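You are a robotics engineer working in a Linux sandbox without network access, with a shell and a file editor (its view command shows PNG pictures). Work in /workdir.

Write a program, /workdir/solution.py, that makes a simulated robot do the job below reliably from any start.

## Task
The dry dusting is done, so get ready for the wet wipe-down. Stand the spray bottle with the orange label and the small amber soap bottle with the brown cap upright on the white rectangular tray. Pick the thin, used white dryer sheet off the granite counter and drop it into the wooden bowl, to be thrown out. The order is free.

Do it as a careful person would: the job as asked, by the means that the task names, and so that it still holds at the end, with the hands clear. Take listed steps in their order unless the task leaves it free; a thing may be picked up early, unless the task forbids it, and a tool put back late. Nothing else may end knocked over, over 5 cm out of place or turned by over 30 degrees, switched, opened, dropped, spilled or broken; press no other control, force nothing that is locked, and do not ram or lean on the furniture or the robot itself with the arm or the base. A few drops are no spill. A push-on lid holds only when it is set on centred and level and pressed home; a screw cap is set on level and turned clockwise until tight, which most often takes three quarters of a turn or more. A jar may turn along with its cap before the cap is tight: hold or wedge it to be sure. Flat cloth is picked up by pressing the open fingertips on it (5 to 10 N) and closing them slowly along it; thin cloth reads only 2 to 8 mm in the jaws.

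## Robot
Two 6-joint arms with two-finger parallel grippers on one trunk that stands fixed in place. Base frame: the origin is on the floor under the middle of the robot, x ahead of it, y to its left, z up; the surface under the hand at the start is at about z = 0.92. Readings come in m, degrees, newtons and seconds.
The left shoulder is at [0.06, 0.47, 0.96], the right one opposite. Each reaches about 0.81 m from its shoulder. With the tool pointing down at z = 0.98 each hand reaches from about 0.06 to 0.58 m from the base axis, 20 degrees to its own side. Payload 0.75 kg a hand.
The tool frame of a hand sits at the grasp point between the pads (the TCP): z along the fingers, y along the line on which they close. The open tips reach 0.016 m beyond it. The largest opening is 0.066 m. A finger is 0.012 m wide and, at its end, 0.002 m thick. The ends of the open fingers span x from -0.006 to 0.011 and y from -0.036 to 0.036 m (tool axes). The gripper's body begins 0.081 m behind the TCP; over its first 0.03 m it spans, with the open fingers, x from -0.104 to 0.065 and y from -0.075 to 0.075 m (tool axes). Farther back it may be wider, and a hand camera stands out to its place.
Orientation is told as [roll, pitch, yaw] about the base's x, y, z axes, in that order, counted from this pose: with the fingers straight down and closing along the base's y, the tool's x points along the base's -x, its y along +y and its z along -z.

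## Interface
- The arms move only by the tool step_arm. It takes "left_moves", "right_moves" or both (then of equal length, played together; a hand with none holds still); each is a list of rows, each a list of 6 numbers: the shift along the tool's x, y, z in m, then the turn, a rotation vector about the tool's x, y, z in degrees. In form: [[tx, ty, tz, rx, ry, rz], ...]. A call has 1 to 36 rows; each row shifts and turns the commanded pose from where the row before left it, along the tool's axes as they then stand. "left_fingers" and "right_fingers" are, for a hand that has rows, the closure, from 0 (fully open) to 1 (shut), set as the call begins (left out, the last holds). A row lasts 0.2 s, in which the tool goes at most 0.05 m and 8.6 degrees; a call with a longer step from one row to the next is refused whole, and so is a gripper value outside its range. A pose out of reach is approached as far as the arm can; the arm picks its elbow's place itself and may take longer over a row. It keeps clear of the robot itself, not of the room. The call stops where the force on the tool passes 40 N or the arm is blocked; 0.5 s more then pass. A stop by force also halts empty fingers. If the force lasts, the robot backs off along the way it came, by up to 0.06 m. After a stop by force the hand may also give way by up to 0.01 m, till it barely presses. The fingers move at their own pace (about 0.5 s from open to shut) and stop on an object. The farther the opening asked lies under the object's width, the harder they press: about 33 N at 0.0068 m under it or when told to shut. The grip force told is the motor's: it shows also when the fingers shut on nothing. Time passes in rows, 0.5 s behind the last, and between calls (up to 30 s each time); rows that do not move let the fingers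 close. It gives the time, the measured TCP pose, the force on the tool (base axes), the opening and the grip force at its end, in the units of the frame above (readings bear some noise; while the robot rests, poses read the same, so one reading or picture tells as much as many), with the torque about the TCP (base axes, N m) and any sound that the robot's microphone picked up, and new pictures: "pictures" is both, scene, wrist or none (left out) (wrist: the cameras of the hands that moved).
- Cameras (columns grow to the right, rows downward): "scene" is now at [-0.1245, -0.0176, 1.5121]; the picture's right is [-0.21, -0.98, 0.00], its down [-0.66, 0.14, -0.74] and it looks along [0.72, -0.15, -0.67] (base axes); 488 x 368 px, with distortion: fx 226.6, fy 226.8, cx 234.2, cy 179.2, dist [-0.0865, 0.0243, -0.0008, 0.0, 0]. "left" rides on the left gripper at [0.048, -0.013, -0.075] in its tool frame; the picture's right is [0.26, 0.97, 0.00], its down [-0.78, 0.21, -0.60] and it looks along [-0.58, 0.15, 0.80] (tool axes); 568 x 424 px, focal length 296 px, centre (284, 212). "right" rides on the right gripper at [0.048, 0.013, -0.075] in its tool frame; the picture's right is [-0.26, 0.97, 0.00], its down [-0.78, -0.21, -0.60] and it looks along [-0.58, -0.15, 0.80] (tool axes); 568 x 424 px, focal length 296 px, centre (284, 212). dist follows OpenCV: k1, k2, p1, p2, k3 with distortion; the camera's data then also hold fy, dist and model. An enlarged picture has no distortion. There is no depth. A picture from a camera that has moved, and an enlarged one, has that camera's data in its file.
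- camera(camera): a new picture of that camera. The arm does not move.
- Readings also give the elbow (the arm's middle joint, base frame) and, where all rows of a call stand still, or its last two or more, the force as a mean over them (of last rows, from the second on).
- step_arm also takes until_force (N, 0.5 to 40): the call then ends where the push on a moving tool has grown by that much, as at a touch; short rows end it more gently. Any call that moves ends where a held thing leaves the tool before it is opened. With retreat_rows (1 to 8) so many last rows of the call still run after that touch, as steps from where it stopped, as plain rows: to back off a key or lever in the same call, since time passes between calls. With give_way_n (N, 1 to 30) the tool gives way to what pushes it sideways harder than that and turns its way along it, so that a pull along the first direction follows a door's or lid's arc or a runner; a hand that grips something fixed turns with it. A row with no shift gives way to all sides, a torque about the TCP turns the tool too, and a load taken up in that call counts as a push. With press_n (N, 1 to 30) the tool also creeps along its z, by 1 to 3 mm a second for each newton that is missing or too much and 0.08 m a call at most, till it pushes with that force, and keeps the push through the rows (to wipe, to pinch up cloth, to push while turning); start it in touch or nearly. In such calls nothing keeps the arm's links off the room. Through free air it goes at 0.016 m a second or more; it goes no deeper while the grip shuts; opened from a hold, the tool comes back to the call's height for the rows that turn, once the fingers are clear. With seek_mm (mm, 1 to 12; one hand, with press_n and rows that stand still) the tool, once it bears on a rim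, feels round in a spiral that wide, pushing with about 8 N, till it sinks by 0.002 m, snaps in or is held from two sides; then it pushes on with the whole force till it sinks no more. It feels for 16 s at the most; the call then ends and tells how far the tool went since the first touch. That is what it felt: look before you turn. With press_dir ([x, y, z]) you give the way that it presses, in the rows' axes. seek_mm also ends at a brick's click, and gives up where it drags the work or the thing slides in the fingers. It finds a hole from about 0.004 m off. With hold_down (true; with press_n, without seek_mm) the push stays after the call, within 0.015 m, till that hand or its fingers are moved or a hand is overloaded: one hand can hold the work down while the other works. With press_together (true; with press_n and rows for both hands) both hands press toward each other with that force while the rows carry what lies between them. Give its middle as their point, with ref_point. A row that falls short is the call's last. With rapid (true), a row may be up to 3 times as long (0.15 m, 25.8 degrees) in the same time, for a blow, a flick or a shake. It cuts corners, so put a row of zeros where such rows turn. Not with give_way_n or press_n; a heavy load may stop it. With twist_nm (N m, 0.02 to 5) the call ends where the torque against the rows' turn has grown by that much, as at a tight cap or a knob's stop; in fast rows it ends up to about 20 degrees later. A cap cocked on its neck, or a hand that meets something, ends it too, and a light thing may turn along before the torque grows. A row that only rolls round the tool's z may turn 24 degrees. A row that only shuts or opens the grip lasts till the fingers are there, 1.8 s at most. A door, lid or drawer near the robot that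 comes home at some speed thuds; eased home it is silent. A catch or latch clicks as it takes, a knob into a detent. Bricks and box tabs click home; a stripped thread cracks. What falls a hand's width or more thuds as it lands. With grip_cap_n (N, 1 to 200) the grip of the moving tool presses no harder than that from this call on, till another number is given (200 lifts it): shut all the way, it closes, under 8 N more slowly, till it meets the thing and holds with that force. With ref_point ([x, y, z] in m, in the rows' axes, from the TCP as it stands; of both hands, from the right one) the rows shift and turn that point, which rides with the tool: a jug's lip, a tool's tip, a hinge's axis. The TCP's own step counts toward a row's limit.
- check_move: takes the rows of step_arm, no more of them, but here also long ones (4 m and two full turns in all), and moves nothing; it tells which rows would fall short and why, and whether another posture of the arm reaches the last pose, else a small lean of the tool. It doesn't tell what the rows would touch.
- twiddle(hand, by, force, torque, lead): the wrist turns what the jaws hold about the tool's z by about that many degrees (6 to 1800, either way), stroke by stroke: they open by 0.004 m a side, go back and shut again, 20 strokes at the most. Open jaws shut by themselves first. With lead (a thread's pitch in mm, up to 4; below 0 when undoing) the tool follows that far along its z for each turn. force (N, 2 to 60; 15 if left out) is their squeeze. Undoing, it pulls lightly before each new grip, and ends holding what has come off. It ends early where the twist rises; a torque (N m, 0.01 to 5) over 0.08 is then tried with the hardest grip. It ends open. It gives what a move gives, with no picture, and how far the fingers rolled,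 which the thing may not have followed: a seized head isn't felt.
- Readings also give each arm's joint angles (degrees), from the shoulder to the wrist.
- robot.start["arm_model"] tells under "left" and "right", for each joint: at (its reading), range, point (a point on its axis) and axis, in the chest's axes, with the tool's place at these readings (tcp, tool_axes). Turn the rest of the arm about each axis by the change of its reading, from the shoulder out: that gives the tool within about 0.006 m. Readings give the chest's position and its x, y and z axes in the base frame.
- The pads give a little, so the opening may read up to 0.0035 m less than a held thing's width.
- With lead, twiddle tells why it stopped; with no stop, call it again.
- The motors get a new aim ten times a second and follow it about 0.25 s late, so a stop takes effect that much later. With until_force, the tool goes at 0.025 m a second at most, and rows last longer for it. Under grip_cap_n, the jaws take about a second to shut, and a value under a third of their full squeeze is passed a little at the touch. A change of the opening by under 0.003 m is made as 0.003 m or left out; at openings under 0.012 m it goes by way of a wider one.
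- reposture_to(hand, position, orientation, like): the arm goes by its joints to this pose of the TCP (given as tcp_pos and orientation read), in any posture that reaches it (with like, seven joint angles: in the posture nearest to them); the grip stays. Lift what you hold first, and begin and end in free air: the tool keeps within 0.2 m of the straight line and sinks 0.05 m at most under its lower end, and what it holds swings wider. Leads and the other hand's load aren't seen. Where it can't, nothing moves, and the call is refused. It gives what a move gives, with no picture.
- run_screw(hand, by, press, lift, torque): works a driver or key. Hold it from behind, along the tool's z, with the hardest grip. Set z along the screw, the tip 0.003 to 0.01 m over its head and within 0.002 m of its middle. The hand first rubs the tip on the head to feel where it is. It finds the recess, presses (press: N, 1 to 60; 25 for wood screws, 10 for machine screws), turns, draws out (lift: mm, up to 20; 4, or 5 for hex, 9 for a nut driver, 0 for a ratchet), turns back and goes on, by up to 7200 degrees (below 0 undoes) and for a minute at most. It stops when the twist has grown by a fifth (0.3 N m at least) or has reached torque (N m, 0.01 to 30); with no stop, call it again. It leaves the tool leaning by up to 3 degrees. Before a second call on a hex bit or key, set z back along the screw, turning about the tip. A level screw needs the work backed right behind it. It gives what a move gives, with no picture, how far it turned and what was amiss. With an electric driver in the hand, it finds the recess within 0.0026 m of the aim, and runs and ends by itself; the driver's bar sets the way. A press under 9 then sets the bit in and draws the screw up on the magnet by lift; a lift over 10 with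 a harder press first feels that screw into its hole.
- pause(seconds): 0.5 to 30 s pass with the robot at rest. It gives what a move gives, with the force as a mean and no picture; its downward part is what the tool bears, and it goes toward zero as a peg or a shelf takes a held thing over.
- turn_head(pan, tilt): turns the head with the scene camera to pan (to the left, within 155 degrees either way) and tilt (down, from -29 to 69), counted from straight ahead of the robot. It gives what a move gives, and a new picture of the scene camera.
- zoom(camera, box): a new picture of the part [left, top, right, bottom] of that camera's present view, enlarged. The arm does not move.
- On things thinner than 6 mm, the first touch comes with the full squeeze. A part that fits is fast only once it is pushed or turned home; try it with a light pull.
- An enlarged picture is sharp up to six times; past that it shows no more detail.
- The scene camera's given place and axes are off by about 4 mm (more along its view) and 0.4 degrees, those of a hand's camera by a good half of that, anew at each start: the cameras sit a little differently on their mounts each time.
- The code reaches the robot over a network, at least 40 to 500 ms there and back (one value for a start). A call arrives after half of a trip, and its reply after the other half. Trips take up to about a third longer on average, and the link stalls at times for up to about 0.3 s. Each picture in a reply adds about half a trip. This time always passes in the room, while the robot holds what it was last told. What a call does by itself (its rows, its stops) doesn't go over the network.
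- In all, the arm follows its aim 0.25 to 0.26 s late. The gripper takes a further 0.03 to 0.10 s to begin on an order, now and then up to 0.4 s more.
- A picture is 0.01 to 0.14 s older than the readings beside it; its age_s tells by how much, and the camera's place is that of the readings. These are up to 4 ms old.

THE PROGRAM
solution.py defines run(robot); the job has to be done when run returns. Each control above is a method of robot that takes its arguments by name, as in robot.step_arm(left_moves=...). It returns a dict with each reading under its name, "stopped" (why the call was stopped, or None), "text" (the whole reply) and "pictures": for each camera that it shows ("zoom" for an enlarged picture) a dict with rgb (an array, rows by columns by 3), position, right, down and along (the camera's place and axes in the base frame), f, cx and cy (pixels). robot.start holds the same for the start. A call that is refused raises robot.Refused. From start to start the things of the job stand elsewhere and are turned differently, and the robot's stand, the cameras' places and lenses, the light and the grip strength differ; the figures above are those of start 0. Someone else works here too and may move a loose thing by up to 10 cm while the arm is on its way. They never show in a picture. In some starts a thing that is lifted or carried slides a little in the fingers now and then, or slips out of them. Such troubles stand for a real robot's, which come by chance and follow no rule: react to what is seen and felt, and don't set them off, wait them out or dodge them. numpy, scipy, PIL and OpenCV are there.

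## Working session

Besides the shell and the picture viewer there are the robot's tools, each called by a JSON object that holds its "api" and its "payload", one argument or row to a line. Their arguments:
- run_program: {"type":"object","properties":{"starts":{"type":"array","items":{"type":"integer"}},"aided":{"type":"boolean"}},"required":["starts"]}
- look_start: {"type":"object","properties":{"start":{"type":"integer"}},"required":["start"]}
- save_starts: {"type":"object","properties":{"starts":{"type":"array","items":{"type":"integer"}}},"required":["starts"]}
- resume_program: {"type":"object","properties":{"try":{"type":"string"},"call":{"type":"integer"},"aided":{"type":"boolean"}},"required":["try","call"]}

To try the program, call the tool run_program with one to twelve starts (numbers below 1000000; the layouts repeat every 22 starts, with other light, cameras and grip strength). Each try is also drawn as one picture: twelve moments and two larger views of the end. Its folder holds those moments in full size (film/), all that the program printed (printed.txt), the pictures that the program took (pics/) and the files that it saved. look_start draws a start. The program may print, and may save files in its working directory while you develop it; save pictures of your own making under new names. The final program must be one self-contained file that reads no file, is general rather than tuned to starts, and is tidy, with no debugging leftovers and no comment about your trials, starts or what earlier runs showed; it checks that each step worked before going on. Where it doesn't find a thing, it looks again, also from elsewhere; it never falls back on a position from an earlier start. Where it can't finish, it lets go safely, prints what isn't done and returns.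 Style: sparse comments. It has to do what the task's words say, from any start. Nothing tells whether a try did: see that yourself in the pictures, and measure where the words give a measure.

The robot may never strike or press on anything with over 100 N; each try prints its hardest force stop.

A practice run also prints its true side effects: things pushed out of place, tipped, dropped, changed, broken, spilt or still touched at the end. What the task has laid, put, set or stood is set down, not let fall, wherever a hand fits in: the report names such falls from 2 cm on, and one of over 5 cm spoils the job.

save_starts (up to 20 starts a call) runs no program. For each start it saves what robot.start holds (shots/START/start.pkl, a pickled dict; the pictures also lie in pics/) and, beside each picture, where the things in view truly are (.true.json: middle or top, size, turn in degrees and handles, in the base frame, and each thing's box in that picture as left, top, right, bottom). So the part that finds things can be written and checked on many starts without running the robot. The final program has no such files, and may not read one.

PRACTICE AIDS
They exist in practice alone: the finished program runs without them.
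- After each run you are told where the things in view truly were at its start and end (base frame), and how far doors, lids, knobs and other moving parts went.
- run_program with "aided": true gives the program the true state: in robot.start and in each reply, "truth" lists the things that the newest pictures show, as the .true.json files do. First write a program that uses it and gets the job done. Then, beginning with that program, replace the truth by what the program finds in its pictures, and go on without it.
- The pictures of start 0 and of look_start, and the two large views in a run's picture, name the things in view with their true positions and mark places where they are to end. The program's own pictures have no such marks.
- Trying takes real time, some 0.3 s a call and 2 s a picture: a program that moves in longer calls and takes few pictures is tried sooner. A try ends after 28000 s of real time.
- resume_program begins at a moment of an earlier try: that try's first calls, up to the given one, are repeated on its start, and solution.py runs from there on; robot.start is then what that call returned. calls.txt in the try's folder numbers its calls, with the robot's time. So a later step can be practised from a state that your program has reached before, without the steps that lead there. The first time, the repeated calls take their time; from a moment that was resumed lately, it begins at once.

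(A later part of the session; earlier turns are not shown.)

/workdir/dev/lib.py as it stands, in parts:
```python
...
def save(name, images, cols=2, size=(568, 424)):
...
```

View /workdir/runs/018_start82/film.png

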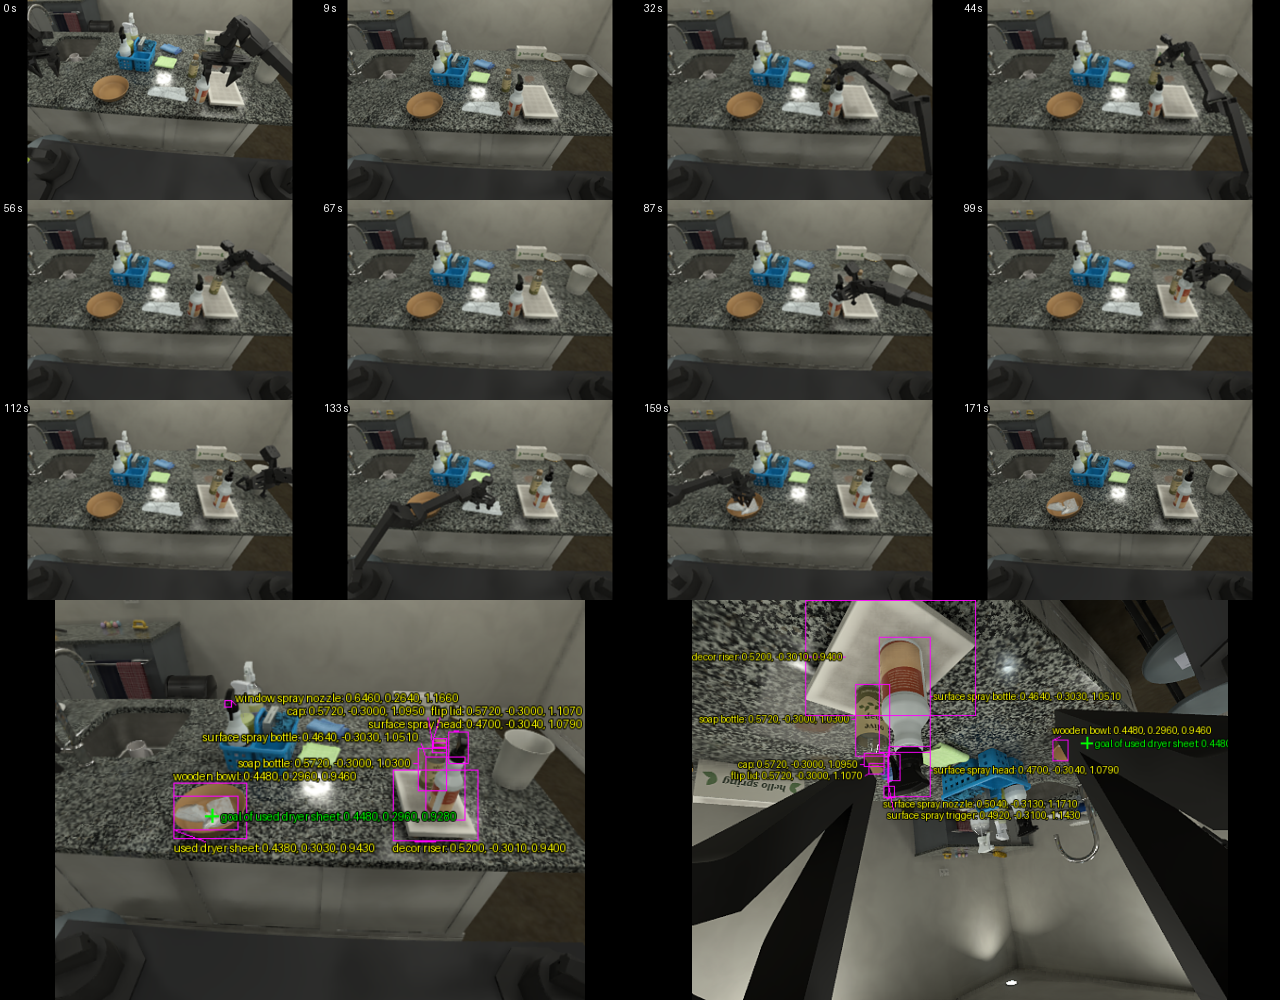

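```bash
cd /workdir && ls runs/018_start82/pics | grep png | head -60; ls runs/018_start82/film; grep -n "def \|left the tool" solution.py | sed -n 1,200p
```

```text
000_left.png
000_right.png
000_scene.png
004_scene.png
005_zoom.png
006_zoom.png
007_zoom.png
008_zoom.png
009_zoom.png
010_zoom.png
011_left.png
012_right.png
015_zoom.png
016_zoom.png
017_right.png
019_zoom.png
020_right.png
023_zoom.png
024_right.png
028_zoom.png
029_right.png
030_zoom.png
033_zoom.png
034_right.png
044_zoom.png
045_right.png
052_zoom.png
053_right.png
059_zoom.png
060_zoom.png
061_zoom.png
062_zoom.png
063_zoom.png
064_zoom.png
065_left.png
066_right.png
069_zoom.png
070_zoom.png
071_right.png
075_zoom.png
076_right.png
079_zoom.png
081_right.png
086_zoom.png
087_right.png
088_zoom.png
091_zoom.png
092_right.png
093_zoom.png
099_zoom.png
100_right.png
105_zoom.png
106_zoom.png
107_zoom.png
108_zoom.png
109_zoom.png
110_zoom.png
111_left.png
112_right.png
115_zoom.png
00_0s.png
01_9s.png
02_32s.png
03_44s.png
04_56s.png
05_67s.png
06_87s.png
07_99s.png
08_112s.png
09_133s.png
10_159s.png
11_171s.png
25:def unit(v):
29:def dot(a, b):
33:def level(angle):
37:def bearing(v):
41:def turn(rotvec):
45:def rotvec(matrix):
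49:def onto(a, b):
55:def apart(a, b):
59:def tool_axes(heading, dip):
64:def grid(*axes):
74:    def shifted(self, by):
77:    def backed(self, distance):
80:    def __getitem__(self, i):
87:def stack(poses):
92:def steps_between(a, b, step, step_deg):
97:def line(a, b, step=0.01):
103:def climb(score, start, steps, rounds):
118:def blur(image, sigma):
122:def lookup(image, pixels, outside=0.0):
133:    def __init__(self, picture):
142:    def stitched(cls, tiles, f=650.0):
156:    def project(self, points):
160:    def sample(self, image, points, outside=0.0):
163:    def seen(self, colour, points):
169:    def move(self, pivot, shift, rotation):
173:    def cover_hull(self, points):
178:    def cover_balls(self, balls):
193:    def __init__(self, low, high, cell, z=COUNTER):
198:    def at(self, columns_rows):
203:def speckles(view, chart):
219:    def __init__(self, view):
223:    def match(self, view):
242:    def align(self, hands, scene_too=False):
247:        def landed(view, pivot, points, fix):
252:        def fixes_of(x):
255:        def misfit(x):
274:def mount_error(view, tool):
279:    def score(shifts, width):
292:def cover_fingers(view, tool, opening):
299:def ramp(x, zero, one):
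303:def disc(radius):
307:def granite_colour(view, flecks):
311:def classify(view, grey):
318:    def tint(low, high, least):
341:def tally(view, colour, inside, outside):
350:def contrast(tallies, weight=1.0):
355:def ball_chain(a, b, radius, count):
367:    def beyond(self, points):
371:    def margin(self, points):
374:    def spot(self, along, across):
377:    def outline(self):
382:def find_tray(views, known=None):
388:    def score(params, margin):
421:    def ring(self, radius, drop=0.0):
424:    def balls(self):
428:    def frames(self, points, eye):
433:def find_bowl(view, near=None):
435:    def score(params, margin):
461:    def height(self):
464:    def radius(self, height):
489:    def upright(self):
492:    def at(self, height):
495:    def balls(self):
503:    def moved(self, old, new):
510:def band_tally(view, kind, band, feet, axes, margin):
519:    def outline(grow):
532:def likeness(views, kind, feet, axes, margin):
543:def glimpse(views, kind, feet, axes):
552:def find_bottle(views, kind, tray, near=None, reach=0.13, lying=False):
556:    def posed(params, floor):
590:def nozzle_way(views, bottle):
606:def fit_held(views, bottle, tool):
611:    def posed(params):
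616:    def score(params, margin):
636:    def middle(self):
642:    def lengthwise(self):
646:def paleness(views, points):
657:def find_sheet(views, bowl):
671:def find_clutter(views):
698:    def __init__(self, link, side):
714:    def reading(self, name):
718:    def opening(self):
721:    def read_pose(self):
725:    def pose(self):
729:    def as_read(self, pose):
732:    def posture(self, poses):
754:    def shape(self, poses, opening=WIDEST):
765:    def swing(self, a, b):
779:    def step(self, rows, fingers=None, **options):
785:    def follow(self, path, speed=0.15, **options):
805:    def run(self, path, speed=0.15, **options):
810:    def slide(self, goal, speed=0.06, within=None):
816:    def settle(self, goal, within):
825:    def grip(self, closure, rows=3, **options):
833:    def __init__(self, robot):
836:    def call(self, control, **arguments):
848:    def __init__(self, tray, ball_sets):
853:    def to_things(self, balls):
858:    def to_surfaces(self, balls):
865:    def gap(self, balls):
869:def risk(room, gap):
875:def carried(poses, load):
880:def route(arm, start, goal, space, load=None, opening=WIDEST, tries=900):
882:    def tightness(path):
891:    def cost(path):
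903:    def by_way_of(*vias):
907:    def drawn_in(pose, inward, height):
922:    def anywhere_near(pose):
953:    def placed(self):
957:    def lifted(self):
961:    def has_way(self, space):
970:def vantage(grasps, bottle):
979:def hands_round(arm, points, dip):
986:def pose_risk(arm, stages, space, opening=WIDEST):
994:def best_grasp(arm, bottle, height, dip, roll, space):
1017:def best_release(arm, held, spots, space, way=UP):
1034:def grasps_of(arms, bottle, space):
1046:def plan_transfer(arms, bottle, spots, space, way=UP, options=None):
1058:def first(results):
1062:def cheapest(plans):
1066:def tray_spots(tray, alongs=np.linspace(-0.072, 0.072, 9)):
1071:def counter_spots(near, tray, sheet):
1092:def plan_pinch(arms, sheet, bowl, space):
1117:def into_bowl(arm, bowl, space, overhang=np.zeros(3)):
1135:    def __init__(self, link, arms):
1139:    def aim(self):
1143:    def placed(self, view):
1148:    def enlarged(self, left, top, width):
1155:    def panorama(self):
1162:    def close_up(self, point, size=0.42):
1176:    def raw_hand_view(self, arm):
1185:    def hand_view(self, arm, view=None):
1199:    def survey(self):
1214:def find_bottles(views, tray, lying_too=True):
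1232:    def __init__(self, robot):
1241:    def space(self, without=None, bottles=None):
1246:    def go(self, arm, goal):
1249:    def look(self, thorough=False):
1257:    def read_views(self, views):
1275:    def views_from_elsewhere(self):
1288:    def sight(self, arm, point, without=None, size=0.42):
1296:    def bottles_have_moved(self, view, without=None):
1308:    def approach(self, arm, pose, without=None):
1314:    def stands_on_tray(self, bottle):
1318:    def is_placed(self, kind):
1321:    def sheet_in_bowl(self):
1324:    def undone(self):
1330:    def choose_transfer(self):
1351:    def plan_relay(self, bottle):
1368:    def confirm(self, arm, bottle, may_be_hidden):
1383:    def take(self, plan):
1399:    def check_hold(self, arm):
1410:    def tray_has_changed(self):
1417:    def goal_on(self, arm, spots):
1424:    def over(self, goal, axes, height):
1429:    def carry(self, arm, goal, axes):
1434:    def lower(self, arm, gap):
1445:    def set_down(self, arm, goal, axes):
1460:    def transfer(self, plan):
1478:    def put_aside(self, arm):
1494:    def choose_pinch(self):
1499:    def confirm_sheet(self, arm):
1505:    def check_pinch(self, arm, view):
1511:    def discard_sheet(self, plan):
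1545:    def raise_to_rest(self, arm):
1552:    def withdraw(self, arm):
1570:    def work(self):
1582:    def run(self):
1594:def run(robot):
```

```bash
cd /workdir && for d in runs/017_* runs/018_*; do echo "== $d: $(tr '\n' '|' < $d/printed.txt | cut -c1-420)"; cmp -s $d/solution.py solution.py || echo DIFFERENT; done
```

```text
== runs/017_start68: the right hand takes the spray bottle|the right hand takes the soap bottle|the left hand takes the dryer sheet|done: both bottles stand on the tray and the dryer sheet is in the bowl|
== runs/017_start69: the right hand takes the spray bottle|the left hand takes the soap bottle|the left hand takes the dryer sheet|done: both bottles stand on the tray and the dryer sheet is in the bowl|
== runs/017_start70: the right hand takes the spray bottle|the left hand takes the soap bottle|the left hand takes the dryer sheet|done: both bottles stand on the tray and the dryer sheet is in the bowl|
== runs/017_start71: the right hand takes the spray bottle|the left hand takes the soap bottle|the left hand takes the dryer sheet|done: both bottles stand on the tray and the dryer sheet is in the bowl|
== runs/017_start72: the right hand takes the spray bottle|the right hand takes the soap bottle|the left hand takes the dryer sheet|done: both bottles stand on the tray and the dryer sheet is in the bowl|
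== runs/017_start73: the right hand takes the spray bottle|the left hand takes the soap bottle|the left hand takes the dryer sheet|done: both bottles stand on the tray and the dryer sheet is in the bowl|
== runs/017_start74: the right hand takes the spray bottle|the left hand takes the soap bottle|the left hand takes the dryer sheet|done: both bottles stand on the tray and the dryer sheet is in the bowl|
== runs/017_start75: the right hand takes the soap bottle|the right hand takes the spray bottle|the left hand takes the dryer sheet|done: both bottles stand on the tray and the dryer sheet is in the bowl|
== runs/017_start76: the right hand takes the spray bottle|the left hand takes the soap bottle|the left arm was stopped: stopped in row 2 (left hand): the held thing left the tool; the commanded pose is now the measured one|the left hand takes the soap bottle|the left hand takes the dryer sheet|done: both bottles stand on the tray and the dryer sheet is in the bowl|
== runs/017_start77: the right hand takes the spray bottle|the left hand takes the soap bottle|the left hand takes the dryer sheet|done: both bottles stand on the tray and the dryer sheet is in the bowl|
== runs/017_start78: the right hand takes the spray bottle|the left hand takes the soap bottle|the left hand takes the dryer sheet|done: both bottles stand on the tray and the dryer sheet is in the bowl|
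== runs/018_start79: the right hand takes the spray bottle|the left hand takes the soap bottle|the left hand takes the dryer sheet|done: both bottles stand on the tray and the dryer sheet is in the bowl|
== runs/018_start80: the right hand takes the spray bottle|the right hand takes the soap bottle|the left hand takes the dryer sheet|done: both bottles stand on the tray and the dryer sheet is in the bowl|
== runs/018_start81: the right hand takes the spray bottle|the left hand takes the soap bottle|the left hand takes the dryer sheet|done: both bottles stand on the tray and the dryer sheet is in the bowl|
== runs/018_start82: the right hand takes the soap bottle|the right arm was stopped: stopped in row 9 (right hand): the held thing left the tool; the commanded pose is now the measured one|the right hand takes the spray bottle|the left hand takes the dryer sheet|done: both bottles stand on the tray and the dryer sheet is in the bowl|
== runs/018_start83: the right hand takes the spray bottle|the right hand takes the soap bottle|the left hand takes the dryer sheet|done: both bottles stand on the tray and the dryer sheet is in the bowl|
== runs/018_start84: the right hand takes the soap bottle|the right hand takes the spray bottle|the left hand takes the dryer sheet|done: both bottles stand on the tray and the dryer sheet is in the bowl|
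== runs/018_start85: the right hand takes the spray bottle|the left hand takes the soap bottle|the left hand takes the dryer sheet|done: both bottles stand on the tray and the dryer sheet is in the bowl|
== runs/018_start86: the right hand takes the spray bottle|the left hand takes the soap bottle|the left hand takes the dryer sheet|done: both bottles stand on the tray and the dryer sheet is in the bowl|
== runs/018_start87: the right hand takes the spray bottle|the right hand takes the soap bottle|the left hand takes the dryer sheet|done: both bottles stand on the tray and the dryer sheet is in the bowl|
== runs/018_start88: the right hand takes the spray bottle|the right hand takes the soap bottle|the left hand takes the dryer sheet|done: both bottles stand on the tray and the dryer sheet is in the bowl|
== runs/018_start89: the right hand takes the spray bottle|the left hand takes the soap bottle|the left hand takes the dryer sheet|done: both bottles stand on the tray and the dryer sheet is in the bowl|
```

```bash
cd /workdir && sed -n 1383,1493p solution.py; python3 - <<'E'
from PIL import Image, ImageDraw
d='runs/018_start82/pics/'
n=['028_zoom','029_right','033_zoom','034_right','044_zoom','045_right','052_zoom','053_right']
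W,H=426,318
im=Image.new('RGB',(W*4,H*2))
for i,k in enumerate(n):
    p=Image.open(d+k+'.png').convert('RGB').resize((W,H))
    ImageDraw.Draw(p).text((4,4),k,fill=(255,255,0))
    im.paste(p,((i//2)*W,(i%2)*H))
im.save('/tmp/s82.png')
E
```

```text
    def take(self, plan):
        arm, bottle, grasp, kind = plan.arm, plan.bottle, plan.grasp, plan.bottle.kind
        height = dot(grasp.p - bottle.foot, bottle.axis)
        self.approach(arm, vantage(grasp, bottle), kind)
        for distance in (0.055, 0.0, 0.0):
            seen = self.confirm(arm, bottle, may_be_hidden=not distance)
            swing = onto(bottle.axis, seen.axis)
            bottle, grasp = seen, Pose(seen.at(height) + swing @ (grasp.p - bottle.at(height)), swing @ grasp.R)
            if np.linalg.norm(grasp.backed(distance).p - arm.pose().p) > 0.02:
                arm.slide(grasp.backed(distance), 0.07 if distance else 0.04)
            arm.settle(grasp.backed(distance), 0.0045 + 0.04 * distance)
        width = arm.grip(1.0, rows=5, grip_cap_n=40)
        if abs(width + 0.002 - 2 * kind.radius(height)) > 0.008:
            raise Trouble(f"the fingers shut to {width:.3f} m, which is not the {kind.name}")
        self.held = bottle.moved(arm.pose(), TOOL)

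    def check_hold(self, arm):
        """Measures how the bottle now sits in the fingers, and returns it."""
        kind, bottle = self.held.kind, self.held.moved(TOOL, arm.pose())
        seen = fit_held(self.sight(arm, bottle.at(0.08), kind), bottle, arm.pose())
        if arm.opening < 0.012:
            raise Trouble(f"the {kind.name} has slipped out of the fingers")
        if seen.score > 0.35:
            bottle, self.held = seen, seen.moved(arm.pose(), TOOL)
        self.bottles[kind] = bottle
        return bottle

    def tray_has_changed(self):
        """Looks whether the tray and the other bottle are still where they were."""
        view, before = self.eyes.close_up(self.tray.middle + 0.04 * UP, 0.65), self.tray
        moved = self.bottles_have_moved(view, self.held.kind)
        self.tray = find_tray([view], before)
        return moved or self.tray is not before

    def goal_on(self, arm, spots):
        """Where the held bottle can best be stood, and the hand's axes there."""
        cost, release = best_release(arm, self.held, spots, self.space(self.held.kind))
        if not np.isfinite(cost):
            raise Trouble(f"no free place for the {self.held.kind.name}")
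        return self.held.moved(TOOL, release), release.R

    def over(self, goal, axes, height):
        """The hand's pose that has the bottle, as it is now held, at a height over its goal."""
        axes = onto(axes @ self.held.axis, goal.axis) @ axes
        return Pose(goal.foot + height * UP - axes @ self.held.foot, axes)

    def carry(self, arm, goal, axes):
        end = self.over(goal, axes, CARRY_OVER)
        arm.run(route(arm, arm.pose(), end, self.space(goal.kind), self.held.balls(), arm.opening), 0.1)
        self.check_hold(arm)

    def lower(self, arm, gap):
        """Goes down until the arm is held back by what it sets down, then eases off."""
        asked = 0.0
        for step in (max(gap, 0.0) + 0.002, *[0.005] * 6):
            before = arm.pose().p[2]
            arm.slide(arm.pose().shifted(-step * UP), 0.025)
            asked += step
            if asked > gap + 0.005 and before - arm.pose().p[2] < 0.3 * step:
                break
        arm.slide(arm.pose().shifted(0.005 * UP))

    def set_down(self, arm, goal, axes):
        for attempt in range(3):
            if attempt:
                arm.slide(arm.pose().shifted(CARRY_OVER * UP), within=0.012)
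                self.check_hold(arm)
            arm.slide(self.over(goal, axes, 0.018), 0.04, within=0.01)
            self.lower(arm, self.held.moved(TOOL, arm.pose()).foot[2] - goal.foot[2])
            bottle = self.check_hold(arm)
            if bottle.foot[2] - goal.foot[2] < 0.009 and dot(bottle.axis, goal.axis) > np.cos(np.radians(9)):
                break
        self.held = None
        self.bottles[goal.kind] = replace(bottle, axis=goal.axis)
        arm.grip(0.0)
        arm.slide(arm.pose().backed(0.1))

    def transfer(self, plan):
        arm, kind, goal, axes = plan.arm, plan.bottle.kind, plan.placed, plan.release.R
        print(f"the {arm.side} hand takes the {kind.name}")
        self.tries[kind] += 1
        self.take(plan)
        arm.slide(arm.pose().shifted(plan.lifted.p - plan.grasp.p), within=0.012)
        self.check_hold(arm)
        for leg in range(4):
            from_middle = goal.foot - self.tray.middle
            if self.stands_on_tray(goal) and self.tray_has_changed():
                spots = tray_spots(self.tray)
                spots[:, 3] += 20 * apart(spots, self.tray.middle + from_middle)
                goal, axes = self.goal_on(arm, spots)
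            elif leg:
                break
            self.carry(arm, goal, axes)
        self.set_down(arm, goal, axes)

    def put_aside(self, arm):
        """Stands a bottle that is still held on the nearest free place, or else lowers it where it is."""
        try:
            foot, on_tray = self.check_hold(arm).foot, tray_spots(self.tray)
            on_tray[:, 3] += 8 * apart(on_tray, foot)
            goal, axes = self.goal_on(arm, np.concatenate([on_tray, counter_spots(foot, self.tray, self.sheet)]))
            if foot[2] < goal.foot[2] + 0.015:
                arm.slide(arm.pose().shifted((goal.foot[2] + CARRY_OVER - foot[2]) * UP), within=0.012)
            self.carry(arm, goal, axes)
            self.set_down(arm, goal, axes)
        except Trouble:
            if self.held is not None and arm.opening > 0.012:
                self.lower(arm, Space(self.tray, []).to_surfaces(self.held.moved(TOOL, arm.pose()).balls()) + 0.008)

    # The sheet
```

View /tmp/s82.png

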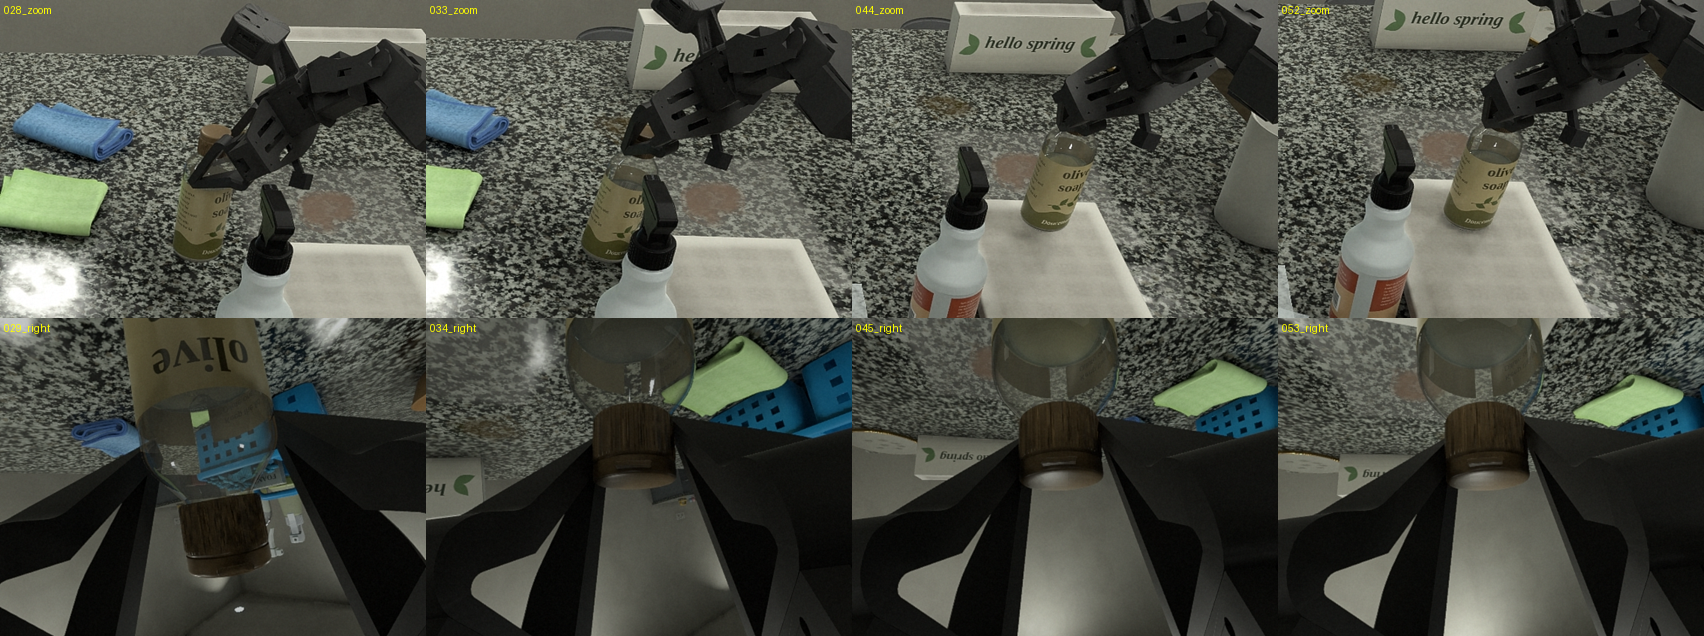

